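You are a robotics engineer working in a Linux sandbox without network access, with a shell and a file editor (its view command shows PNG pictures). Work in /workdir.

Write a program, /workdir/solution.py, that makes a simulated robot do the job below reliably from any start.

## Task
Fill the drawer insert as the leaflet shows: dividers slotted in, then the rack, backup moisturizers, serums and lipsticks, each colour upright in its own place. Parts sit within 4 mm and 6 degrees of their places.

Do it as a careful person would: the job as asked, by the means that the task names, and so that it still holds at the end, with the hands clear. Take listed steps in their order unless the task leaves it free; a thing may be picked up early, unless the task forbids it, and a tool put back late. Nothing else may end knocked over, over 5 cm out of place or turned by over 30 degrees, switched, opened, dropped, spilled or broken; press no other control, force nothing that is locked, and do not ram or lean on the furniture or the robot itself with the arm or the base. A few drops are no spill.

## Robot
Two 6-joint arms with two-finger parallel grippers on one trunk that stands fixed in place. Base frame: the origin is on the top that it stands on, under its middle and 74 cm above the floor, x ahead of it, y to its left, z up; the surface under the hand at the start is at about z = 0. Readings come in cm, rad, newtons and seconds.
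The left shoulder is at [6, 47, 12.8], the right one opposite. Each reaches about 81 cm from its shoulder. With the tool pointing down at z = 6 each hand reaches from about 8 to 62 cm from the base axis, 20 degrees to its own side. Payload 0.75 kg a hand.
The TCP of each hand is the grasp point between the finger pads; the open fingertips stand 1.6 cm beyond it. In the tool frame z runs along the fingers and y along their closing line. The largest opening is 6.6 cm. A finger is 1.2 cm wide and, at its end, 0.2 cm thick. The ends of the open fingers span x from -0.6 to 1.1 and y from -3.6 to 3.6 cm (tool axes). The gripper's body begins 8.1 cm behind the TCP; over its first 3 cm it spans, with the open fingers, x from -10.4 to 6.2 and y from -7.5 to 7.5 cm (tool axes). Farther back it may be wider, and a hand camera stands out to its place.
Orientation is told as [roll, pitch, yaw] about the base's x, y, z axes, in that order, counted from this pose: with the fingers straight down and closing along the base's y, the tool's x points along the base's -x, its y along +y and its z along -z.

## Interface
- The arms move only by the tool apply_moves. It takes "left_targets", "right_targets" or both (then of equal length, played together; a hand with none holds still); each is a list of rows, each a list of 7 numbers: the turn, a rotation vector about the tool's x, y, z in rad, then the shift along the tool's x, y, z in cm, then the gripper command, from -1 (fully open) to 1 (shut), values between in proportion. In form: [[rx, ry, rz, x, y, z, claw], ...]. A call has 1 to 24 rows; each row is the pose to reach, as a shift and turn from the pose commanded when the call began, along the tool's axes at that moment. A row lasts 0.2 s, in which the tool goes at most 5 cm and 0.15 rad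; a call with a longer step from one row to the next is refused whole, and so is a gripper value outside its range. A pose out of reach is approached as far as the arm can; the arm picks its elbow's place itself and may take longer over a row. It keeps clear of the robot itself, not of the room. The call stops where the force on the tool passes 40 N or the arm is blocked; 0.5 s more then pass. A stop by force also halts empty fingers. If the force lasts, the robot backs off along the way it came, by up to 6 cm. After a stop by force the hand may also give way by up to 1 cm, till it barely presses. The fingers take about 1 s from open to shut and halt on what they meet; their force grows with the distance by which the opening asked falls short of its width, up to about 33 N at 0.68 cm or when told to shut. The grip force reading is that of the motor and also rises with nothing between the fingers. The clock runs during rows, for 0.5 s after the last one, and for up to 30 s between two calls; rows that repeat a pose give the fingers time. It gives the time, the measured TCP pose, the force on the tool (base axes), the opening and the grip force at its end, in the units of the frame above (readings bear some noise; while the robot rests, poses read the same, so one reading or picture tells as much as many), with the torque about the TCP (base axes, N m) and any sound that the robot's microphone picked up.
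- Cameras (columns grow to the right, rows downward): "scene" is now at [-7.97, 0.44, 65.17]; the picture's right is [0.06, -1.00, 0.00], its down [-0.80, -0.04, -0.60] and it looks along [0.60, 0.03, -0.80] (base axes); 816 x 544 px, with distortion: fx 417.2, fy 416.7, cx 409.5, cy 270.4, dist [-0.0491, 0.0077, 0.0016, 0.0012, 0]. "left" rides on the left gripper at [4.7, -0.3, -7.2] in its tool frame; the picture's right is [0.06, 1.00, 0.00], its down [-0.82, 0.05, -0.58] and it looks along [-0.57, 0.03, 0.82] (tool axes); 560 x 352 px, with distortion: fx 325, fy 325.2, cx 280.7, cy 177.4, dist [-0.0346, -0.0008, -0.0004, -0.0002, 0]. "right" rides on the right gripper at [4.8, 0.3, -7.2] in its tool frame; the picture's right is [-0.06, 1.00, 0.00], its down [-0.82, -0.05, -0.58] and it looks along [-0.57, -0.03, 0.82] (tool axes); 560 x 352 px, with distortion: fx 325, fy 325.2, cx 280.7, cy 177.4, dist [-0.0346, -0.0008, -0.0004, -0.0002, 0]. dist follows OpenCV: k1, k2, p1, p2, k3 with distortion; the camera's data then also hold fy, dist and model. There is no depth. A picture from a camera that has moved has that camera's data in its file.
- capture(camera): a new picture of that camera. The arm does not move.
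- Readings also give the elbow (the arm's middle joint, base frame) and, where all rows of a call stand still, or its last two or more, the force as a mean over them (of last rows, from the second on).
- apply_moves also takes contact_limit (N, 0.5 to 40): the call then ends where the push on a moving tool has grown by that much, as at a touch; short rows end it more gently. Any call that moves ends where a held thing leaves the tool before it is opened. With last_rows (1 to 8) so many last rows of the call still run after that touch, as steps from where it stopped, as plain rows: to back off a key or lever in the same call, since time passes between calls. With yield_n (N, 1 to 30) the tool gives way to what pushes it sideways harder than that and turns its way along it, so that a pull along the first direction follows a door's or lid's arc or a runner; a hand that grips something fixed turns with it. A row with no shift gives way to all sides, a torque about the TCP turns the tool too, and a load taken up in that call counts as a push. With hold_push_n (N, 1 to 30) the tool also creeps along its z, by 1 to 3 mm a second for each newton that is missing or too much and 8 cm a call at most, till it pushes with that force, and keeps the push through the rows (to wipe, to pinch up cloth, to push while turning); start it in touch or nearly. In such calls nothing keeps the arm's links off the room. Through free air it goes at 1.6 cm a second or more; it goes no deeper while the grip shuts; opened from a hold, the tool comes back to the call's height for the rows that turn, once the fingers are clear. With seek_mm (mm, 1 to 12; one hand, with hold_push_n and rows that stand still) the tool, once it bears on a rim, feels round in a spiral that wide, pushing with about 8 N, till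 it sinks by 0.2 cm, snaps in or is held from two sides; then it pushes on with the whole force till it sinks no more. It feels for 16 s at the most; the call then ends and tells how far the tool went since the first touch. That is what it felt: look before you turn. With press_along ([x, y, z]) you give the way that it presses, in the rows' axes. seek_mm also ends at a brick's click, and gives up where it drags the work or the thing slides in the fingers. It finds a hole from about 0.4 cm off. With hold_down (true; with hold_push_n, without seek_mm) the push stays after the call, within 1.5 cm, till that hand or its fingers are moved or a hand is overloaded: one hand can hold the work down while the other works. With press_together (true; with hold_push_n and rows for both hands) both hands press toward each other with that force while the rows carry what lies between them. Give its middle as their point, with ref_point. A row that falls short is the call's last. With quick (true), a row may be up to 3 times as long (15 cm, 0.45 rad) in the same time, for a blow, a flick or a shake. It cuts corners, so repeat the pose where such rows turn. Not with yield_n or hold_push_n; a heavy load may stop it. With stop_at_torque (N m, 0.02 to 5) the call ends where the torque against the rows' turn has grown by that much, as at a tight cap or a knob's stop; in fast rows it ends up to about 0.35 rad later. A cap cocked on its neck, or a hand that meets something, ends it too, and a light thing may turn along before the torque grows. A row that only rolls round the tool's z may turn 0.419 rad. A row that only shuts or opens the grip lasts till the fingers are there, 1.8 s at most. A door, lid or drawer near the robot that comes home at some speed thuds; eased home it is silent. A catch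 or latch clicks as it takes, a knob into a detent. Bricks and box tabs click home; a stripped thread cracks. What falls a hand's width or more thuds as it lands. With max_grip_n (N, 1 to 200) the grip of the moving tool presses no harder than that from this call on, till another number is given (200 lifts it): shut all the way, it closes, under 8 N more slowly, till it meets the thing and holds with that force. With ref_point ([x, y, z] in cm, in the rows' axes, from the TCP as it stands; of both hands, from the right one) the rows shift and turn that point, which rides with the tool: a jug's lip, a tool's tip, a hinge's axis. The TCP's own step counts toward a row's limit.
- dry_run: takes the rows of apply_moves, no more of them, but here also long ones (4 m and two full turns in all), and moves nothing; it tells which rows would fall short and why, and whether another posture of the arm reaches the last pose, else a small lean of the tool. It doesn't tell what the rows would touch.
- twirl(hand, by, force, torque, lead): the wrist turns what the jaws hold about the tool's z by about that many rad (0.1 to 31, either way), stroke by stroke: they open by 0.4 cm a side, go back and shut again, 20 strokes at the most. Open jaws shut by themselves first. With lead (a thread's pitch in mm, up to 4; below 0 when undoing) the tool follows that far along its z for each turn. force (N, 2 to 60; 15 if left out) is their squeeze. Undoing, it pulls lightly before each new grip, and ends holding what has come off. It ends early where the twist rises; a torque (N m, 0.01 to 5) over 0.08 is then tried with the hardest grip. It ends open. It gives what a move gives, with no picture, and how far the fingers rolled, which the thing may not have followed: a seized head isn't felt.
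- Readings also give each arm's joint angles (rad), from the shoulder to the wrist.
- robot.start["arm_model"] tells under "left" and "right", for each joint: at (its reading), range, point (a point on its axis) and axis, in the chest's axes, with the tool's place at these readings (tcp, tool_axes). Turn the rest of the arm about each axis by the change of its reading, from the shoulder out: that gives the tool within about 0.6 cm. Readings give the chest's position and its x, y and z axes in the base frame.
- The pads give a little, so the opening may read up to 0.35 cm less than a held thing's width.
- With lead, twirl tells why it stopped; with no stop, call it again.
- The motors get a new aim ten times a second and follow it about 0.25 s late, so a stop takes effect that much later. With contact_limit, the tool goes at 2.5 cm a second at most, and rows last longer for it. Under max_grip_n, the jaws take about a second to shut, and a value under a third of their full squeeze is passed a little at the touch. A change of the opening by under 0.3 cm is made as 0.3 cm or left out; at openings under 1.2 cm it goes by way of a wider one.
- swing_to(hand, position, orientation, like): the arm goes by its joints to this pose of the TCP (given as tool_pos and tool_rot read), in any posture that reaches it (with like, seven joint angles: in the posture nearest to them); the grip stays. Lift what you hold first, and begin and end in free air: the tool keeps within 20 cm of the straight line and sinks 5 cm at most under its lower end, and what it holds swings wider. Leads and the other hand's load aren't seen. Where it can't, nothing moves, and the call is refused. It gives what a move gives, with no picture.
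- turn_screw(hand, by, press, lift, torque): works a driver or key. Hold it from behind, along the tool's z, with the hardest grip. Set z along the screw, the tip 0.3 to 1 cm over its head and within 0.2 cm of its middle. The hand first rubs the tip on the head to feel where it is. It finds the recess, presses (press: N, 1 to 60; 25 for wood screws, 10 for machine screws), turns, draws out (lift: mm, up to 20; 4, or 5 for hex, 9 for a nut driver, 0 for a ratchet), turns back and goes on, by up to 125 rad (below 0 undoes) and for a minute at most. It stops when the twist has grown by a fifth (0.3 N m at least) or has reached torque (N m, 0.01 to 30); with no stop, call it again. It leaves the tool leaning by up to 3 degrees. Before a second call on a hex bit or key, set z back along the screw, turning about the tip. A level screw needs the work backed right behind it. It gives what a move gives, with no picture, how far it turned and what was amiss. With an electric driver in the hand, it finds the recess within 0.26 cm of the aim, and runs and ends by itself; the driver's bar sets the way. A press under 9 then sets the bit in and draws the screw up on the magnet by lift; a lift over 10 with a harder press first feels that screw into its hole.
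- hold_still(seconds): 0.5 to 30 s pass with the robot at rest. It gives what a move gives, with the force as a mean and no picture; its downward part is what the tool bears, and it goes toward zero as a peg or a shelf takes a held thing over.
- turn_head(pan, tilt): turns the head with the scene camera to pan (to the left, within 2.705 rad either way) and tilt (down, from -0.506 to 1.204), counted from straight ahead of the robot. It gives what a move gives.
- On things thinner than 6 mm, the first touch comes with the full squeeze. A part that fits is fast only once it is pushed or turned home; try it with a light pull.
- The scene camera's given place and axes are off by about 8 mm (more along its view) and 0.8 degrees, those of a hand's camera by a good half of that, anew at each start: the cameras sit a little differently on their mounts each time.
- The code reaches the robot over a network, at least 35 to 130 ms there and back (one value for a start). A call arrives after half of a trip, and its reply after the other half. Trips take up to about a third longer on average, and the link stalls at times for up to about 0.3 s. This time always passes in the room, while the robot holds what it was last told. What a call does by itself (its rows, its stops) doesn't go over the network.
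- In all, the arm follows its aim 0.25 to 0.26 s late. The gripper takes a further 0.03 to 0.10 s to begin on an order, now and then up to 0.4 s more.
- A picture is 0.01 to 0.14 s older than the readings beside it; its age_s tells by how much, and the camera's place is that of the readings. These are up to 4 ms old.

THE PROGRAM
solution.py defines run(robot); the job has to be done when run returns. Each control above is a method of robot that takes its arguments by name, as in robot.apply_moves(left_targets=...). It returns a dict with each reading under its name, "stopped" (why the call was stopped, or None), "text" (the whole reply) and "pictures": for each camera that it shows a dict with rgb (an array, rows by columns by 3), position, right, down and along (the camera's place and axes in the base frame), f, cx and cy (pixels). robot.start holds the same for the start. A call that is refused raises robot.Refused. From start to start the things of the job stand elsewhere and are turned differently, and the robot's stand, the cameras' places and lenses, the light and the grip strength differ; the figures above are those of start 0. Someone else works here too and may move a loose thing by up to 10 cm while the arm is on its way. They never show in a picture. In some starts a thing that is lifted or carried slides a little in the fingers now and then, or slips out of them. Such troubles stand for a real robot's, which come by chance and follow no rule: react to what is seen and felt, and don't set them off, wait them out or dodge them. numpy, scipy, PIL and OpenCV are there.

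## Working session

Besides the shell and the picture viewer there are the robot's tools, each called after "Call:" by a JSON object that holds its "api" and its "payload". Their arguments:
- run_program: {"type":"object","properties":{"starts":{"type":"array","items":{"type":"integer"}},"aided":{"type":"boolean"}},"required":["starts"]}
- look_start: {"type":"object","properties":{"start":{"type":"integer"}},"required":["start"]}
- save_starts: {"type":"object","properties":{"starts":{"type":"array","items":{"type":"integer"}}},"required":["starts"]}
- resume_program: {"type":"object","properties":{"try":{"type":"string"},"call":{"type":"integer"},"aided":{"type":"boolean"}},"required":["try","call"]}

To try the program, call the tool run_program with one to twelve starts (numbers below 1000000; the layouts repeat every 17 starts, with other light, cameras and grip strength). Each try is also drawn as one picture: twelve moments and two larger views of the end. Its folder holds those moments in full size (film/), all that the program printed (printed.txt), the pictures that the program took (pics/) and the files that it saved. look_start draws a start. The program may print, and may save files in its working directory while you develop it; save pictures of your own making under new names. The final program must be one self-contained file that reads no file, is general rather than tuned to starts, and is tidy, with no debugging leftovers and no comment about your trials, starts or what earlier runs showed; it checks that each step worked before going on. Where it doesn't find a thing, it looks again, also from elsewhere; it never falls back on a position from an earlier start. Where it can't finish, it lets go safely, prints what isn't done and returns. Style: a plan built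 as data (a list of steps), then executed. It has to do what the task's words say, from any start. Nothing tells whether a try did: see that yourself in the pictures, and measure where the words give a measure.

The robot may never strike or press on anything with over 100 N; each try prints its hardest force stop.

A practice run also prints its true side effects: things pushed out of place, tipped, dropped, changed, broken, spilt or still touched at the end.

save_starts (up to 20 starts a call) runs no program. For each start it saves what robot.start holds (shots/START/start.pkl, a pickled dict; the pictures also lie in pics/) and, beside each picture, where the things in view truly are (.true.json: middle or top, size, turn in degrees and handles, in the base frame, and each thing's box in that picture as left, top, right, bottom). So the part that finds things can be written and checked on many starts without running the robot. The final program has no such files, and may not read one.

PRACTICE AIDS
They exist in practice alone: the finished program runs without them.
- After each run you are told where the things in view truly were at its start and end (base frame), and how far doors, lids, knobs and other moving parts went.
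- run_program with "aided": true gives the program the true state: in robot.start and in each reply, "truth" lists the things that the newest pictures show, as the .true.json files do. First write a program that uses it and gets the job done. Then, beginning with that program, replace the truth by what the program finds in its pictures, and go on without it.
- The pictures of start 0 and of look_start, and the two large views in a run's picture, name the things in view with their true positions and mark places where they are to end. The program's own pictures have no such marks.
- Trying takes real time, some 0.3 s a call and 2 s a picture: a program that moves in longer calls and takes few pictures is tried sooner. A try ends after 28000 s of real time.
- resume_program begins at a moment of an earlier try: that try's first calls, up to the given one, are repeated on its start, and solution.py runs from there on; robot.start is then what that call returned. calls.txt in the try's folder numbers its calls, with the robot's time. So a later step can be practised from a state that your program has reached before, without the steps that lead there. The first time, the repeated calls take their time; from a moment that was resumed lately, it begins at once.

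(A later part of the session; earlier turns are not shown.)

```bash
cd /workdir; cat src/l_b_skills.py
```

```text
# ----------------------------------------------------------------------------
# Picking up and setting down
# ----------------------------------------------------------------------------

HOVER, BRINK = 5.0, 2.4


def stray(points, T, goal):
    """How far points of a thing are from where they are at the goal: across at most, and each in height."""
    miss = apply(T, points) - apply(goal, points)
    return np.linalg.norm(miss[:, :2], axis=1).max(), miss[:, 2]


def settle(arm, tool, points, bound, learns=(0.8, 0.5, 0.4, 0.3, 0.3)):
    """Brings the tool to a pose, again and again until these points of it are within a bound. Tells if it had to move."""
    for count, learn in enumerate(learns):
        across, heights = stray(points, arm.tool.T, tool)
        note('SETTLE', across, np.abs(heights).max(), (1000 * arm.sag).round())  #DBG
        if across < bound * (1 + 0.1 * count) and np.abs(heights).max() < 0.15 + bound:
            break
        arm.approach(tool, learn)
    return count > 0


def check_before_grasp(world, arm, thing, doubt):
    """Raises Trouble unless the thing, and all else, is about where it is believed to be."""
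    views = world.look(arm.side, 'scene')
    guesses = [(thing.T, doubt), (thing.T, spread((0.5, 0.5, 0.1), min(0.1, 0.5 / thing.shape.radius)))]
    thing.doubted = world.weigh(views, thing, nearby(world, thing), guesses) < 1.2 * LEAST_SUPPORT
    report(world, 'hover', thing)  #DBG
    world.review(views[1:])


def grips(arm, thing):
    """Whether the fingers are as far apart as the thing is wide."""
    return max(0.15, GRIPS[thing.kind].width - 0.45) < arm.gap < GRIPS[thing.kind].width + 0.15


def pick(world, move, thing):
    arm, grip, tips = move.arm, GRIPS[thing.kind], TIP[None, :3, 3]
    thing.put(move.start)
    q = arm.solve(thing.T @ move.grasp)
    rise = max(HOVER, TALLEST - apply(thing.T @ move.grasp, tips)[0, 2])
    try:
        travel(world, arm, raised(arm, q, rise), [raised(arm, q, HOVER), q + RUN_UP, q])
        check_before_grasp(world, arm, thing, STIRRED)
        if Planner(world, thing).crowding(thing.T @ move.grasp) == np.inf:
            raise Trouble(f'there is no room to grasp the {thing.name} so')
        arm.set_gap(grip.opening)
        settle(arm, shifted(thing.T @ move.grasp, BRINK * UP), tips, 0.15)
        check_before_grasp(world, arm, thing, 0.1 * STIRRED)
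        settle(arm, shifted(thing.T @ move.grasp, BRINK * UP), tips, 0.2)
        arm.follow(arm.line(thing.T @ move.grasp, 0.6))
    except OutOfReach:
        world.barred.append((arm, thing.T @ move.grasp))
        raise
    note('REACHED', offset(arm.tool.T, thing.T @ move.grasp))  #DBG
    arm.set_gap(0.0)
    note('GRIPPED', thing.name, arm.gap, offset(arm.tool.T, thing.T @ move.grasp))  #DBG
    if not grips(arm, thing):
        thing.doubted = True
        arm.set_gap(grip.opening)
        raise Trouble(f'the fingers missed the {thing.name}')
    take_hold(world, arm, thing, move.grasp)
    arm.lift(LIFT)


def take_hold(world, arm, thing, grasp):
    """The fingers have drawn the thing into their middle and turned it square to them."""
    thing.attach(arm.tool)
    arm.load = thing
    spot = apply(inverse(thing.local), TIP[:3, 3]) * [1.0, 0.0, 1.0]
    thing.loosen(spread((0.04, 0.3, 0.04), (0.05, 0.01, 0.05)))
    square = offset(pose(R=grasp[:3, :3].T), thing.local)
    J = np.zeros((3, len(world.beliefs.cov)))
    J[:, thing.slot] = lever(thing.local[:3, :3] @ spot)[[1, 3, 5]]
    world.beliefs.observe(J, np.array([-apply(thing.local, spot)[1], square[3], square[5]]), np.diag([0.04, 0.012, 0.008]) ** 2)


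def slips(thing):
    """Guesses of how a held thing may have slid down, and swung about the line between the fingers."""
    tool = thing.parent.T
    pivot = apply(tool, TIP[:3, 3])
    return [(pose(pivot - fall * UP, rot_exp(swing * tool[:3, 1])) @ shifted(thing.T, -pivot), 0.5 * SLIPPED)
            for fall, swing in product((0.4, 1.2), (-0.25, 0.0, 0.25))]


# Heights over the entry: where a thing is lined up, and how far it is pressed to find the mouth.
POISE, PRESS = 0.5, -0.7
# The aims of one try after another, along the thing and across it, counted towards the arm's shoulder.
SEARCH = np.array([(0.0, 0.0), (0.0, 0.04), (0.0, 0.12), (0.0, -0.1), (0.12, 0.04), (-0.12, 0.04)])
# How well a thing is lined up, and how widely it is wriggled on its way in.
Fitting = namedtuple('Fitting', 'bound wriggle')
FITTINGS = {'long divider': Fitting(0.08, 0.1), 'short divider': Fitting(0.07, 0.15), 'rack': Fitting(0.08, 0.1),
            'lipstick': Fitting(0.1, 0.08), 'jar': Fitting(0.12, 0.0), 'serum': Fitting(0.12, 0.0)}


class Placing:
    """Sets the thing that an arm holds into a place."""

    def __init__(self, world, arm, place):
        self.world, self.arm, self.place, self.thing = world, arm, place, arm.load
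        self.grip, self.fitting = GRIPS[self.thing.kind], FITTINGS[self.thing.kind] if place.entry else Fitting(0.4, 0.0)

    def tool(self, height, aside=(0.0, 0.0)):
        """The tool's pose with the thing so high over the entry."""
        return self.place.at(self.place.entry + height) @ pose((*aside, 0.0)) @ inverse(self.thing.local)

    def views(self):
        return self.world.look(self.arm.side, self.world.other(self.arm).side, 'scene')

    def look(self, doubt, touched=False):
        """Returns how high the thing's corners are above their seat."""
        world, thing, base = self.world, self.thing, self.place.base
        if not grips(self.arm, thing):
            raise Trouble(f'the {thing.name} is no longer in the fingers')
        if touched and self.place.entry:
            base.loosen(STIRRED)
        views, others = self.views(), nearby(world, thing)
        world.weigh(views, thing, others, [(thing.T, doubt), (thing.T, SLIPPED)])
        if any(len(each) >= 20 and each.mean() < 1.2 * LEAST_SUPPORT for each in (world.support([view], thing) for view in views[:2])):
            world.weigh(views, thing, others, [(thing.T, doubt)] + slips(thing))
        report(world, 'down' if touched else 'above', thing, base, self.place.seat)  #DBG
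        if self.place.entry and world.support(views, base).mean() < 0.8 * LEAST_SUPPORT:
            base.doubted = True
            raise Trouble(f'the {base.name} is not where it was')
        return stray(corners(thing), thing.T, self.place.at(0.0))[1]

    def check_room(self):
        """Raises Trouble if the thing sits so in the fingers that the hand can't set it in."""
        tools = [self.tool(POISE), self.tool(self.grip.drop - self.place.entry)]
        if not (all(reachable(self.world, self.arm, self.arm.solve(T), 0.02) for T in tools)
                and Obstacles(self.world).clearance(apply(tools[1], hand_skin(self.arm.gap))) > 0.08):
            raise Trouble(f'the {self.thing.name} has shifted too far in the fingers')

    def slide(self, tool, wriggle):
        self.arm.follow(self.arm.wriggle(tool, wriggle) if wriggle else self.arm.line(tool, 0.4))
        note('DOWN', offset(self.arm.tool.T, tool), self.arm.force)  #DBG
        return self.look(9 * SLID, True).max()

    def line_up(self, aside):
        self.check_room()
        points = apply(self.thing.local, corners(self.thing))
        if settle(self.arm, self.tool(POISE, aside), points, self.fitting.bound) and self.place.entry:
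            self.look(0.3 * SLID)
            settle(self.arm, self.tool(POISE, aside), points, self.fitting.bound, (0.3,) * 5)

    def enter(self, aside):
        """One try at getting it in. Tells whether it is down on its seat."""
        entry, drop, wriggle = self.place.entry, self.grip.drop, self.fitting.wriggle
        self.line_up(aside)
        if entry and self.slide(self.tool(PRESS, aside), wriggle) > entry - 0.35:
            return False
        return any(self.slide(self.tool(drop - entry - 0.05), share * wriggle) < drop + 0.35 for share in (0.6, 1.0))

    def carry(self):
        arm, above = self.arm, self.arm.solve(self.tool(1.6))
        corridor = [raised(arm, above, 3.0), above, arm.solve(self.tool(-self.place.entry))]
        travel(self.world, arm, above, corridor)
        if self.place.entry:
            Lookout(self.world, arm, self.tool(0.0), self.place.base).take_post(corridor, 0.5 * self.fitting.bound)
        self.look(SLID)

    def let_go(self):
        world, arm, thing = self.world, self.arm, self.thing
        arm.set_gap(self.grip.opening)
        arm.load = None
        thing.attach(self.place.base)
        arm.lift(LIFT + 1.0)
        arm.set_gap(FULL_GAP)
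        seated = pose(np.r_[thing.T[:2, 3], self.place.at(0.0)[2, 3]], self.place.at(0.0)[:3, :3])
        guesses = [(seated, spread((0.15, 0.15, 0.08), 0.01)), (thing.T, spread(0.3, min(0.08, 0.3 / thing.shape.radius)))]
        thing.doubted = world.weigh(self.views(), thing, nearby(world, thing), guesses) < LEAST_SUPPORT
        report(world, 'left', thing, self.place.base, self.place.seat)  #DBG
        if thing.doubted:
            raise Trouble(f'the {thing.name} did not stay as it was put')

    def run(self):
        try:
            self.carry()
        except OutOfReach:
            self.world.barred.append((self.arm, self.tool(-self.place.entry)))
            raise
        towards = np.sign(apply(inverse(self.place.at(0.0)), SHOULDERS[self.arm.side])[:2])
        for aside in SEARCH * towards:
            if self.enter(aside):
                return self.let_go()
            note('AGAIN')  #DBG
            self.check_room()
            self.arm.follow(self.arm.line(self.tool(1.2), 0.8))
            self.look(4 * SLID, True)
        raise Trouble(f'the {self.thing.name} does not go in')


def transfer(world, thing, move):
    pick(world, move, thing)
    Placing(world, move.arm, move.place).run()


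SHOVE, SHOVE_START = 2.6, 2.0


def shove_insert(world, thing):
    """Draws the insert away from a thing, with the fingers against the inside of the opposite wall."""
    insert, planner = world.insert, Planner(world, thing)
    beside = apply(inverse(insert.T), thing.middle)[:2]
    axis = int(np.argmax(np.abs(beside) - OUTER))
    way, along = -np.sign(beside[axis]) * np.eye(3)[axis], np.eye(3)[1 - axis]
    push = unit(insert.T[:3, :3] @ way * [1, 1, 0])
    choices = []
    for arm, aside, lean in product(world.arms.values(), (0.0, 3.0, -3.0), LEANS):
        spot = apply(insert.T, way * (INNER[axis] - SHOVE_START) + aside * along + (FLOOR + 1.2) * UP)
        tool = outward(arm, spot, lean) @ pose(-TIP[:3, 3])
        end = shifted(tool, (SHOVE_START + SHOVE - 0.7) * push)
        choices.append((abs(aside) + planner.strain(arm, tool) + planner.strain(arm, end) + planner.crowding(tool), arm, tool, end))
    cost, arm, tool, end = min(choices, key=lambda choice: choice[0])
    if cost == np.inf:
        raise Trouble('neither hand can move the insert')
    travel(world, arm, raised(arm, arm.solve(tool), HOVER), [arm.solve(tool), arm.solve(end)])
    arm.set_gap(0.0)
    arm.follow(arm.line(tool, 0.6))
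    insert.doubted = True
    arm.follow(arm.line(end, 0.3))
    arm.follow(arm.line(shifted(end, -push), 0.5))
    insert.put(pose(np.r_[(insert.T[:3, 3] + SHOVE * push)[:2], MAT_HEIGHT], rot_z(heading(insert.T[:3, 0]))))
    insert.loosen(spread((0.4, 0.4, 0.05), (0.003, 0.003, 0.03)))
```

```bash
cd /workdir; cat src/a_geometry.py src/b_parts.py src/b_r_things.py src/c_beliefs.py
```

```text
from collections import namedtuple
from functools import cache
from itertools import islice, product

import cv2
import numpy as np
from scipy.spatial import cKDTree
from scipy.spatial.transform import Rotation

# ----------------------------------------------------------------------------
# Poses (4 x 4 matrices, cm and rad)
# ----------------------------------------------------------------------------

UP = np.array([0.0, 0.0, 1.0])
TOOL_DOWN = np.diag([-1.0, 1.0, -1.0])


def rot_x(a):
    c, s = np.cos(a), np.sin(a)
    return np.array([[1.0, 0, 0], [0, c, -s], [0, s, c]])


def rot_y(a):
    c, s = np.cos(a), np.sin(a)
    return np.array([[c, 0, s], [0, 1.0, 0], [-s, 0, c]])


def rot_z(a):
    c, s = np.cos(a), np.sin(a)
    return np.array([[c, -s, 0], [s, c, 0], [0, 0, 1.0]])


def rot_exp(w):
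    return cv2.Rodrigues(np.array(w, float))[0]


def rot_log(R):
    return Rotation.from_matrix(R).as_rotvec()


def pose(p=(0, 0, 0), R=None):
    T = np.eye(4)
    T[:3, 3] = p
    if R is not None:
        T[:3, :3] = R
    return T


def inverse(T):
    return pose(-T[:3, :3].T @ T[:3, 3], T[:3, :3].T)


def squared(T):
    """The pose with its axes made square to each other."""
    u, _, vt = np.linalg.svd(T[:3, :3])
    return pose(T[:3, 3], u @ vt)


def apply(T, points):
    return np.asarray(points, float) @ T[:3, :3].T + T[:3, 3]


def shifted(T, d):
    return pose(T[:3, 3] + d, T[:3, :3])


def nudged(T, d):
    """T shifted by d[:3] and turned about its origin by d[3:], both in the outer axes."""
    return pose(T[:3, 3] + d[:3], rot_exp(d[3:]) @ T[:3, :3])


def offset(T, base):
    """The nudge that takes base to T."""
    return np.r_[T[:3, 3] - base[:3, 3], rot_log(T[:3, :3] @ base[:3, :3].T)]


def lever(r):
    """Carries a nudge over to a point that lies r from the first one."""
    M = np.eye(6)
    M[:3, 3:] = [[0, r[2], -r[1]], [-r[2], 0, r[0]], [r[1], -r[0], 0]]
    return M


def unit(v):
    v = np.asarray(v, float)
    return v / np.maximum(np.linalg.norm(v, axis=-1, keepdims=True), 1e-12)


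def norm(v):
    return float(np.linalg.norm(v))


def wrap(a):
    return (a + np.pi) % (2 * np.pi) - np.pi


def heading(v):
    return float(np.arctan2(v[1], v[0]))


def angle_between(a, b):
    return float(np.arccos(np.clip(unit(a) @ unit(b), -1, 1)))


def turn_onto(a, b):
    """The shortest rotation that takes direction a to direction b."""
    axis = np.cross(a, b)
    if norm(axis) < 1e-9:
        axis = np.cross(a, [0.6, 0.8, 0.1])
    return rot_exp(unit(axis) * angle_between(a, b))


def spread(shift, turn):
    """A covariance of a nudge from its standard deviations."""
    return np.diag(np.r_[np.ones(3) * shift, np.ones(3) * turn] ** 2)


# Every part has its origin under its middle. The insert's x points to its back wall.
PAINT = 0.004
RIM, FLOOR, SEAT = 3.7, 0.8, 0.88
OUTER, INNER = (10.3, 14.9), (9.42, 14.0)
GROOVE_DEPTH, GROOVE_HALF = 0.41, 0.237
LONG_GROOVES, SHORT_GROOVES = (2.755, -3.24), (7.1, 0.0, -7.1)
DIVIDER_HALF, DIVIDER_HEIGHT, NOTCH_HALF = 0.21, 2.8, 0.26
LONG_HALF, SHORT_HALF, SHORT_NOTCHES = 14.33, 7.05, (-5.9, 0.1)
RACK_HALF, RACK_HEIGHT, HOLE_PITCH, HOLE_FLOOR = (13.8, 2.32), 4.1, 5.2, 1.33
MAT_HALF, MAT_HEIGHT = (16.3, 43.7), 0.9
HOLDER_HEIGHT, SLOT_HALF = 0.93, 0.3

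Holder = namedtuple('Holder', 'holds length slots bars half')
HOLDERS = {'long holder': Holder('long divider', LONG_HALF, (1.72, -1.72), 10.6, 3.45),
           'short holder': Holder('short divider', SHORT_HALF, (3.5, 0.0, -3.5), 4.47, 5.25)}


def insert_shape():
    (X, Y), (x, y), tall, deep = OUTER, INNER, (0.07, RIM), (FLOOR, RIM + PAINT)
    solids = [block('wood', (-x, x), (-y, y), (0.07, FLOOR)), block('label', (-X - 0.03, -X), (-4.82, 4.82), (0.87, 2.96))]
    for s in (1, -1):
        solids += [block('wood', (s * x, s * X), (-Y, Y), tall), block('wood', (-X, X), (s * y, s * Y), tall)]
        solids += [block('groove', (g - GROOVE_HALF, g + GROOVE_HALF), (s * (y - PAINT), s * (y + GROOVE_DEPTH)), deep)
                   for g in LONG_GROOVES]
    solids += [block('groove', (x - PAINT, x + GROOVE_DEPTH), (g - GROOVE_HALF, g + GROOVE_HALF), deep) for g in SHORT_GROOVES]
    return Shape(*solids)


def divider_shape(half, notches, notches_up):
    halves = [(0.0, DIVIDER_HEIGHT / 2), (DIVIDER_HEIGHT / 2, DIVIDER_HEIGHT)]
    whole, notched = halves if notches_up else halves[::-1]
    ends = [-half] + [x + s * NOTCH_HALF for x in sorted(notches) for s in (-1, 1)] + [half]
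    across = (-DIVIDER_HALF, DIVIDER_HALF)
    return Shape(block('divider', (-half, half), across, whole),
                 *[block('divider', span, across, notched) for span in zip(ends[::2], ends[1::2])])


def rack_shape():
    (x, y), z = RACK_HALF, RACK_HEIGHT
    return Shape(block('rack', (-x, x), (-y, y), (0.0, z)),
                 *[cone('hole', (z - 0.05, z + 0.05), 1.13, x=k * HOLE_PITCH) for k in range(-2, 3)])


def jar_shape(paint):
    return Shape(cone(paint, (0.15, 3.0), 2.66), cone(paint, (3.0, 4.7), 2.7), cone(paint, (4.7, 4.8), 2.7, 2.6))


def serum_shape(paint):
    return Shape(cone(paint, (0.07, 5.1), 1.79), cone(paint, (5.1, 5.8), 1.79, 1.02), cone('steel', (5.8, 7.05), 1.02),
                 cone('rubber', (7.05, 8.45), 0.57), cone('rubber', (8.45, 9.0), 0.57, 0.35))


def lipstick_shape(paint):
    return Shape(cone(paint, (0.0, 2.72), 0.89), cone('gold', (2.72, 3.27), 0.92), cone(paint, (3.27, 7.43), 0.92))


def holder_shape(holder, filled=False):
    ends = [-holder.half] + [y + s * SLOT_HALF for y in sorted(holder.slots) for s in (-1, 1)] + [holder.half]
    bars = [block('holder', (x - 0.8, x + 0.8), span, (0.0, HOLDER_HEIGHT))
            for x in (holder.bars, -holder.bars) for span in zip(ends[::2], ends[1::2])]
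    dividers = [block('divider', (-holder.length, holder.length), (y - DIVIDER_HALF, y + DIVIDER_HALF), (0.0, DIVIDER_HEIGHT))
                for y in holder.slots]
    return Shape(*bars, *dividers * filled)


def mat_shape():
    x, y = MAT_HALF
    return Shape(block('mat', (-x, x), (-y, y), (MAT_HEIGHT - 0.1, MAT_HEIGHT)))


# The work place, from the middle of the mat: the table, the leaflet and the bin behind it, and a wall to the left.
TABLE = Shape(block('table', (-41.0, 37.0), (-60.5, 57.5), (-3.0, 0.0)))
FURNITURE = [Shape(block('unknown', (17.1, 39.0), (6.5, 53.5), (0.0, 28.0), (30.0, 39.0))),
             Shape(block('unknown', (20.6, 42.0), (-63.5, -25.5), (0.0, 13.0), (17.6, 44.0), (-65.5, -21.5)))]
WALL = 58.0
WORK_AREA = np.array([[1.0, -70.0], [64.0, 66.0]])

# The camera's stand and the feet of the arms.
FEET = [Shape(cone('stand', (0.0, 1.5), 5.6), block('stand', (-3.0, 3.5), (-3.2, 3.2), (1.5, 45.0), (-14.0, -8.0)))]
FEET += [Shape(cone('robot', (0.0, 1.2), 11.2, x=6.0, y=y), cone('robot', (1.2, 16.0), 6.3, x=6.0, y=y),
               block('robot', (-13.0, 0.0), (y - 5.5, y + 5.5), (0.0, 9.0))) for y in (47.0, -47.0)]
# A stance is a way to rest on a level surface: the turn from upright, and the origin's height.
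Stance = namedtuple('Stance', 'R lift')
UPRIGHT = Stance(np.eye(3), 0.0)


def lying(radius):
    return Stance(rot_y(np.pi / 2), radius)


def flat(half):
    return [Stance(rot_x(s * np.pi / 2), half) for s in (1, -1)]


# build makes the shape from a name; turns counts the yaws that look alike (0 for round things).
Kind = namedtuple('Kind', 'build stances turns')
KINDS = {
    'mat': Kind(lambda name: mat_shape(), [UPRIGHT], 2),
    'insert': Kind(lambda name: insert_shape(), [UPRIGHT], 1),
    'rack': Kind(lambda name: rack_shape(), [UPRIGHT], 2),
    'long divider': Kind(lambda name: divider_shape(LONG_HALF, SHORT_GROOVES, True), [UPRIGHT], 2),
    'short divider': Kind(lambda name: divider_shape(SHORT_HALF, SHORT_NOTCHES, False), [UPRIGHT], 1),
    'long holder': Kind(lambda name: holder_shape(HOLDERS[name]), [UPRIGHT], 2),
    'short holder': Kind(lambda name: holder_shape(HOLDERS[name]), [UPRIGHT], 2),
    'jar': Kind(jar_shape, [UPRIGHT, lying(2.7)], 0),
    'serum': Kind(serum_shape, [UPRIGHT, lying(1.79)], 0),
    'lipstick': Kind(lipstick_shape, [UPRIGHT, lying(0.92)], 0),
}

# The leaflet's colours, from left to right.
JARS = ('white', 'blue', 'pink', 'green')
SERUMS = ('brown', 'black', 'yellow', 'teal')
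LIPSTICKS = ('red', 'pink', 'orange', 'purple', 'black')

# The names and kinds of all things, large ones first.
INVENTORY = ([(kind, kind) for kind in ('mat', 'insert', 'rack')]
             + [(f'{c} jar', 'jar') for c in JARS]
             + [(kind, kind) for kind in HOLDERS] + [(f'long divider {k}', 'long divider') for k in (1, 2)]
             + [(f'short divider {k}', 'short divider') for k in (1, 2, 3)]
             + [(f'{c} serum', 'serum') for c in SERUMS] + [(f'{c} lipstick', 'lipstick') for c in LIPSTICKS])
# ----------------------------------------------------------------------------
# Uncertain frames: arms, cameras and things share one covariance
# ----------------------------------------------------------------------------


class Beliefs:
    def __init__(self):
        self.frames, self.cov = [], np.zeros((0, 0))

    def enrol(self, frame):
        self.frames.append(frame)
        self.cov = np.pad(self.cov, (0, 6))
        return slice(len(self.cov) - 6, len(self.cov))

    def correct(self, change):
        for frame in self.frames:
            if change[frame.slot].any():
                frame.correct(change[frame.slot])

    def observe(self, J, miss, noise):
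        """Takes in that J times the change of the states is miss, give or take noise (a covariance)."""
        gain = self.cov @ J.T @ np.linalg.inv(J @ self.cov @ J.T + noise)
        self.cov = self.cov - gain @ J @ self.cov
        self.cov = (self.cov + self.cov.T) / 2
        self.correct(gain @ miss)

    def save(self):
        return self.cov.copy(), [(frame.parent, frame.local) for frame in self.frames]

    def restore(self, saved):
        self.cov = saved[0].copy()
        for frame, (parent, local) in zip(self.frames, saved[1]):
            frame.parent, frame.local = parent, local

    def doubt(self, frame, base=None):
        """The covariance of a frame's pose, in the base axes, as seen from another frame."""
        J = frame.jacobian()
        if base is not None:
            J = J - lever(frame.T[:3, 3] - base.T[:3, 3]) @ base.jacobian()
        return J @ self.cov @ J.T


class Frame:
    """A pose relative to a parent frame. Its state is a nudge in the parent's axes."""

    def __init__(self, beliefs, parent=None, local=None, doubt=None, shape=None):
        self.beliefs, self.parent, self.shape = beliefs, parent, shape
        self.local = pose() if local is None else local
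        self.slot = beliefs.enrol(self)
        if doubt is not None:
            self.loosen(doubt)

    @property
    def T(self):
        return self.local if self.parent is None else self.parent.T @ self.local

    def correct(self, change):
        self.local = nudged(self.local, change)

    def _inherited(self, parent):
        if parent is None:
            return np.zeros((6, len(self.beliefs.cov))), np.eye(6)
        T = parent.T
        return lever(self.T[:3, 3] - T[:3, 3]) @ parent.jacobian(), np.kron(np.eye(2), T[:3, :3])

    def jacobian(self):
        """How the frame is nudged in the base axes by the states of all frames."""
        J, axes = self._inherited(self.parent)
        J[:, self.slot] += axes
        return J

    def loosen(self, doubt):
        self.beliefs.cov[self.slot, self.slot] += doubt

    def fade(self, kept, doubt):
        """Keeps only a share of what is known, and draws the rest anew from doubt."""
        cov = self.beliefs.cov
        cov[self.slot] *= kept
        cov[:, self.slot] *= kept
        self.loosen((1 - kept ** 2) * doubt)

    def reset(self, local, doubt, parent=None):
        self.parent, self.local = parent, local
        self.fade(0.0, doubt)

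    def unpin(self, guess, doubt):
        """Takes back a guess of the place on the table. It came from the cameras, so it says nothing about them."""
        self.beliefs.observe(self.jacobian()[:2], (guess - self.T)[:2, 3], -1.03 * doubt[:2, :2])

    def attach(self, parent):
        """From now on the frame rides with this parent, or rests if there is none."""
        inherited, axes = self._inherited(parent)
        change = np.eye(len(self.beliefs.cov))
        change[self.slot] = axes.T @ (self.jacobian() - inherited)
        self.beliefs.cov = change @ self.beliefs.cov @ change.T
        self.local, self.parent = squared(self.T if parent is None else inverse(parent.T) @ self.T), parent
```

```bash
cd /workdir; cat src/f_hand.py src/g_arm.py
```

```text
# ----------------------------------------------------------------------------
# The robot's build
# ----------------------------------------------------------------------------

SHOULDERS = {'left': np.array([6.0, 47.0, 12.8]), 'right': np.array([6.0, -47.0, 12.8])}
UPPER_ARM, FOREARM, WRIST = np.array([5.955, 0.0, 30.0]), 30.0, 19.975
JOINT_LOW = np.array([-3.0, -1.7, 0.45, -2.95, 0.25, -3.0])
JOINT_HIGH = np.array([3.0, 1.17, 3.0, 2.95, 2.12, 3.0])
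FULL_GAP = 6.6


def links(side, q):
    """The frames of the upper arm, the forearm and the tool."""
    upper = pose(SHOULDERS[side], rot_z(q[0]) @ rot_y(q[1]))
    fore = upper @ pose(UPPER_ARM, rot_y(q[2]) @ rot_z(q[3]))
    R = rot_y(q[4]) @ rot_z(q[5])
    return upper, fore, fore @ pose(FOREARM * UP + WRIST * R[:, 2], R)


def forward(side, q):
    return links(side, q)[2]


def joint_nudges(side, q):
    """How each joint nudges the tool."""
    upper, fore, tool = links(side, q)
    wrist = apply(fore, FOREARM * UP)
    axes = np.array([UP, upper[:3, 1], upper[:3, 1], fore[:3, 2], fore[:3, 1], tool[:3, 2]])
    pivots = np.array([upper[:3, 3], upper[:3, 3], fore[:3, 3], wrist, wrist, wrist])
    return np.r_[np.cross(axes, tool[:3, 3] - pivots).T, axes.T]


def backward(side, T):
    """The joint angles for a tool pose; the arm is stretched out where it is too far."""
    w = T[:3, 3] - WRIST * T[:3, 2] - SHOULDERS[side]
    upper, crook = norm(UPPER_ARM), np.arctan2(UPPER_ARM[0], UPPER_ARM[2])
    bend = np.arccos(np.clip((w @ w - upper ** 2 - FOREARM ** 2) / (2 * upper * FOREARM), -1, 1))
    lean = np.arctan2(np.hypot(w[0], w[1]), w[2]) - np.arctan2(FOREARM * np.sin(bend), upper + FOREARM * np.cos(bend))
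    M = (rot_z(heading(w)) @ rot_y(lean + bend)).T @ T[:3, :3]
    return np.array([heading(w), lean - crook, bend + crook, heading(M[:, 2]),
                     np.arccos(np.clip(M[2, 2], -1, 1)), np.arctan2(M[2, 1], -M[2, 0])])


def leeway(q):
    """The least distance of a joint from its limit."""
    return float(np.min(np.minimum(q - JOINT_LOW, JOINT_HIGH - q)))


def read_pose(reply, side):
    roll, pitch, yaw = reply[side + '_tool_rot']
    return pose(reply[side + '_tool_pos'], rot_z(yaw) @ rot_y(pitch) @ rot_x(roll) @ TOOL_DOWN)


class Joints(Frame):
    """The end of an arm. Its state is what the joints' readings are off by; its parent is the arm's foot."""

    def __init__(self, foot, side, doubt):
        super().__init__(foot.beliefs, foot, np.zeros(6), doubt)
        self.side, self.q, self._cached = side, np.zeros(6), ((None,) * 3, None)

    def at(self, q):
        return self.parent.T @ shifted(forward(self.side, q + self.local), -SHOULDERS[self.side])

    def solve(self, T):
        return backward(self.side, shifted(inverse(self.parent.T) @ T, SHOULDERS[self.side])) - self.local

    @property
    def T(self):
        state = self.q, self.local, self.parent.local
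        if any(now is not then for now, then in zip(state, self._cached[0])):
            self._cached = state, self.at(self.q)
        return self._cached[1]

    def correct(self, change):
        self.local = self.local + change

    def jacobian(self):
        J = self._inherited(self.parent)[0]
        J[:, self.slot] = joint_nudges(self.side, self.q + self.local)
        return J


# A finger in its own frame, whose origin is the inner middle of its tip; and the rest of the hand.
TIP = pose((0.54, 0.0, 1.55), rot_y(0.037))
FINGERS = {s: Shape(block('robot', (-0.51, 0.51), (0.0, s * 0.06), (0.0, -6.4), (-2.6, 1.965), (s * 0.652, s * 3.19)))
           for s in (1, -1)}
KNUCKLES = {s: Shape(block('robot', (-2.7, 2.2), (s * 0.6, s * 3.0), (-6.0, -7.0), (-3.2, 2.7), (s * 0.7, s * 3.0)),
                     block('robot', (-3.2, 2.7), (s * 0.7, s * 3.0), (-7.0, -8.4)),
                     block('robot', (-2.5, 2.0), (s * 0.7, s * 3.0), (-8.4, -10.0))) for s in (1, -1)}
PALM = Shape(block('robot', (-3.0, 3.0), (-7.5, 7.5), (-8.1, -11.2)),
             block('robot', (-3.2, 3.2), (-3.2, 3.2), (-11.2, -23.0)),
             block('robot', (4.0, 6.2), (-1.0, 1.0), (-7.4, -9.4)),
             block('robot', (-11.8, -6.2), (-2.6, 2.6), (-9.0, -14.5)))
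LIMBS = (Shape(cone('robot', (-3.0, 32.0), 3.6)), Shape(cone('robot', (-3.0, 33.0), 3.4)))
ELBOW = Shape(cone('robot', (-4.0, 12.0), 6.0))


def finger_pose(sign, gap):
    return shifted(TIP, (0, sign * gap / 2, 0))


def arm_parts(side, q, tool, gap):
    """The placed shapes of an arm."""
    upper, fore, _ = links(side, q)
    parts = [Placed(PALM, tool), Placed(LIMBS[0], upper), Placed(LIMBS[1], fore), Placed(ELBOW, fore)]
    return parts + [Placed(shapes[s], tool @ finger_pose(s, gap)) for shapes in (FINGERS, KNUCKLES) for s in (1, -1)]


def hand_skin(gap):
    """Points all over the hand, in the tool's frame."""
    parts = [apply(finger_pose(s, gap), shapes[s].skin(spacing))
             for shapes, spacing in ((FINGERS, 0.45), (KNUCKLES, 1.0)) for s in (1, -1)]
    return np.concatenate(parts + [PALM.skin(1.2)])
# ----------------------------------------------------------------------------
# Moving an arm
# ----------------------------------------------------------------------------

FOOT_DOUBT = spread((0.55, 0.3, 0.15), (0.003, 0.005, 0.007))
JOINT_DOUBT = spread((0.009, 0.007, 0.006), (0.04, 0.03, 0.045))
FLEX_DOUBT = spread(0.1, 0.004)
FLEX_REACH = 1.0
MOUNT_DOUBT = spread((0.35, 0.35, 0.45), 0.006)

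# Friction: how far a joint's aim has to lead it, upward and downward.
LEAD_UP = np.array([0.003, 0.006, 0.008, 0.002, 0.004, 0.003])
LEAD_DOWN = np.array([-0.003, -0.02, -0.006, -0.002, -0.005, -0.003])
LEAD_REST = (LEAD_UP + LEAD_DOWN) / 2
STILL = 0.002
# Coming from here, each joint has taken up its friction in the way that it does on the way down.
RUN_UP = np.array([0.01, -0.035, -0.02, 0.01, 0.055, 0.012])
ROWS_PER_CALL, ROW_SHIFT, ROW_TURN = 24, 4.0, 0.12
WRIGGLES = 4.5


class Trouble(Exception):
    """Something didn't go as planned; the step may be tried again."""


class OutOfReach(Trouble):
    """The arm can't take up a pose."""


class Arm:
    def __init__(self, robot, beliefs, side):
        self.robot, self.side, self.sign = robot, side, np.sign(SHOULDERS[side][1])
        self.joints = Joints(Frame(beliefs, None, pose(SHOULDERS[side]), FOOT_DOUBT), side, JOINT_DOUBT)
        self.tool = Frame(beliefs, self.joints, doubt=FLEX_DOUBT)
        mount = inverse(read_pose(robot.start, side)) @ told_pose(robot.start['pictures'][side])
        self.camera = Frame(beliefs, self.tool, mount, MOUNT_DOUBT)
        self.fingers = {s: Frame(beliefs, self.tool, shape=shape) for s, shape in FINGERS.items()}
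        self.read(robot.start)
        self.aim, self.sag, self.claw, self.load = self.q, np.zeros(6), -1.0, None

    @property
    def q(self):
        return self.joints.q

    def read(self, reply):
        for frame in self.camera.beliefs.frames:
            if frame.parent is self.camera:
                frame.attach(None)
        q = backward(self.side, read_pose(reply, self.side))
        kept = np.exp(-norm(q - self.q) / FLEX_REACH)
        self.tool.local = nudged(pose(), kept * offset(self.tool.local, pose()))
        self.tool.fade(kept, FLEX_DOUBT)
        self.joints.q = q
        self.gap, self.force = reply[self.side + '_finger_gap'], np.array(reply[self.side + '_ft_force'])
        for s, finger in self.fingers.items():
            finger.local = finger_pose(s, self.gap)

    def tool_at(self, q):
        """Where the tool truly is at these joint readings."""
        return self.joints.at(q) @ self.tool.local

    def solve(self, T):
        """The joint readings at which the tool truly is at T."""
        return self.joints.solve(T @ inverse(self.tool.local))

    def parts(self, q=None, gap=None):
        q = self.q if q is None else q
        return arm_parts(self.side, q + self.joints.local, self.tool_at(q), self.gap if gap is None else gap)

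    def skin(self, q, gap=None, whole=False):
        """Points on the hand and the forearm, or on the whole arm."""
        upper, fore, _ = links(self.side, q + self.joints.local)
        parts = [apply(self.tool_at(q), hand_skin(self.gap if gap is None else gap)), apply(fore, LIMBS[1].skin(2.0))]
        return np.concatenate(parts + [apply(upper, LIMBS[0].skin(2.0))] * whole)

    def _row(self, start, aim):
        T = inverse(forward(self.side, start)) @ forward(self.side, aim)
        return np.r_[rot_log(T[:3, :3]), T[:3, 3], self.claw].tolist()

    def _send(self, aims):
        """Plays joint aims as rows, in as few calls as the limits allow."""
        aims = list(aims)
        while aims:
            start, rows = self.aim, []
            while aims and len(rows) < ROWS_PER_CALL and (not rows or norm(rows[-1][:3]) < 2.2):
                step = offset(forward(self.side, aims[0]), forward(self.side, self.aim))
                share = 1 / np.ceil(max(norm(step[:3]) / ROW_SHIFT, norm(step[3:]) / ROW_TURN, 1))
                self.aim = aims.pop(0) if share == 1 else self.aim + share * (aims[0] - self.aim)
                rows.append(self._row(start, self.aim))
            try:
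                reply = self.robot.apply_moves(**{self.side + '_targets': rows})
            except self.robot.Refused as refusal:
                self.aim = start
                raise Trouble(f'a move of the {self.side} arm was refused: {refusal}')
            self.read(reply)
            note('move', self.side, len(rows), self.aim, self.q, self.gap, self.force, reply['stopped'], reply['text'])  #DBG
            if reply['stopped']:
                self.aim = self.q
                raise Trouble(f'the {self.side} arm was stopped: {reply["stopped"]}')
            if 'out of reach' in reply['text']:
                self.aim = self.q + LEAD_REST
                raise OutOfReach(f'the {self.side} arm fell short')

    def can_follow(self, path):
        """Asks the robot whether the arm gets along a path without meeting the robot's own body."""
        rows, last = [], np.zeros(3)
        for k in np.linspace(0, len(path) - 1, min(len(path), ROWS_PER_CALL)).round().astype(int):
            row = self._row(self.aim, path[k])
            last = min((row[:3] - turns * 2 * np.pi * unit(row[:3]) for turns in (0, 1)), key=lambda w: norm(w - last))
            rows.append(last.tolist() + row[3:])
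        try:
            reply = self.robot.dry_run(**{self.side + '_targets': rows})
        except self.robot.Refused:
            return True
        note('DRY', self.side, reply['text'][:300].replace('\n', ' '))  #DBG
        return 'would meet the robot' not in reply['text']

    def follow(self, path):
        """Follows a path of joint readings, with the aims leading by the joints' friction and sag."""
        aims, anchor, lead = [], self.q.copy(), LEAD_REST.copy()
        for q in path:
            change = q - anchor
            pull = np.clip(change / STILL, -1, 1)
            moving = np.abs(pull) == 1
            lead = np.where(moving | (np.abs(lead - LEAD_REST) < (LEAD_UP - LEAD_REST) * 0.999),
                            LEAD_REST + pull * (LEAD_UP - LEAD_REST), lead)
            anchor = np.where(moving, q, anchor)
            aims.append(q + lead + self.sag)
        self._send(aims)

    def approach(self, T, learn):
        """Comes down to a pose in free air, always in the same way; a share of the miss is put down to sag."""
        q = self.solve(T)
        self.follow(self.sweep(q + RUN_UP) + [q + share * RUN_UP for share in (1.0, 0.7, 0.45, 0.25, 0.1, 0.0)])
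        self.sag = np.clip(self.sag + learn * (q - self.q), -0.03, 0.03)

    def line(self, T, pace):
        """A straight, eased path of the tool, at about pace cm a row."""
        start = self.tool.T
        step = offset(T, start)
        count = int(np.ceil(max(norm(step[:3]), 25 * norm(step[3:])) / pace + 0.5))
        return [self.solve(nudged(start, step * t)) for t in eased(count)]

    def wriggle(self, T, radius):
        """A slow path of the tool that winds around the straight one."""
        start, t = self.tool.T, np.arange(1, ROWS_PER_CALL + 1) / ROWS_PER_CALL
        turn, width = 2 * np.pi * WRIGGLES * t, radius * np.clip(np.minimum(8 * t, 7 - 8 * t), 0, 1)
        asides = np.c_[np.cos(turn), np.sin(turn), 0 * t] * width[:, None]
        return [self.solve(shifted(nudged(start, offset(T, start) * min(1.1 * share, 1)), aside)) for share, aside in zip(t, asides)]

    def sweep(self, q, start=None):
        """An eased path by the joints."""
        start = self.q if start is None else start
        poses = [forward(self.side, start + t * (q - start)) for t in np.linspace(0, 1, 7)]
        steps = np.array([offset(b, a) for a, b in zip(poses, poses[1:])])
        length = np.sum(np.maximum(np.linalg.norm(steps[:, :3], axis=1) / ROW_SHIFT, np.linalg.norm(steps[:, 3:], axis=1) / ROW_TURN))
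        return [start + t * (q - start) for t in eased(int(1.15 * length + 2.5))]

    def lift(self, rise):
        self.follow(self.line(shifted(self.tool.T, rise * UP), 1.0))

    def set_gap(self, gap):
        self.claw = float(np.clip(1 - 2 * gap / FULL_GAP, -1, 1))
        self._send([self.aim] * 2)


def eased(count):
    """Shares of a way, in steps that grow at first and shrink at last."""
    speed = np.minimum(np.minimum(np.arange(count) + 1, count - np.arange(count)), 3)
    return np.cumsum(speed) / speed.sum()
```

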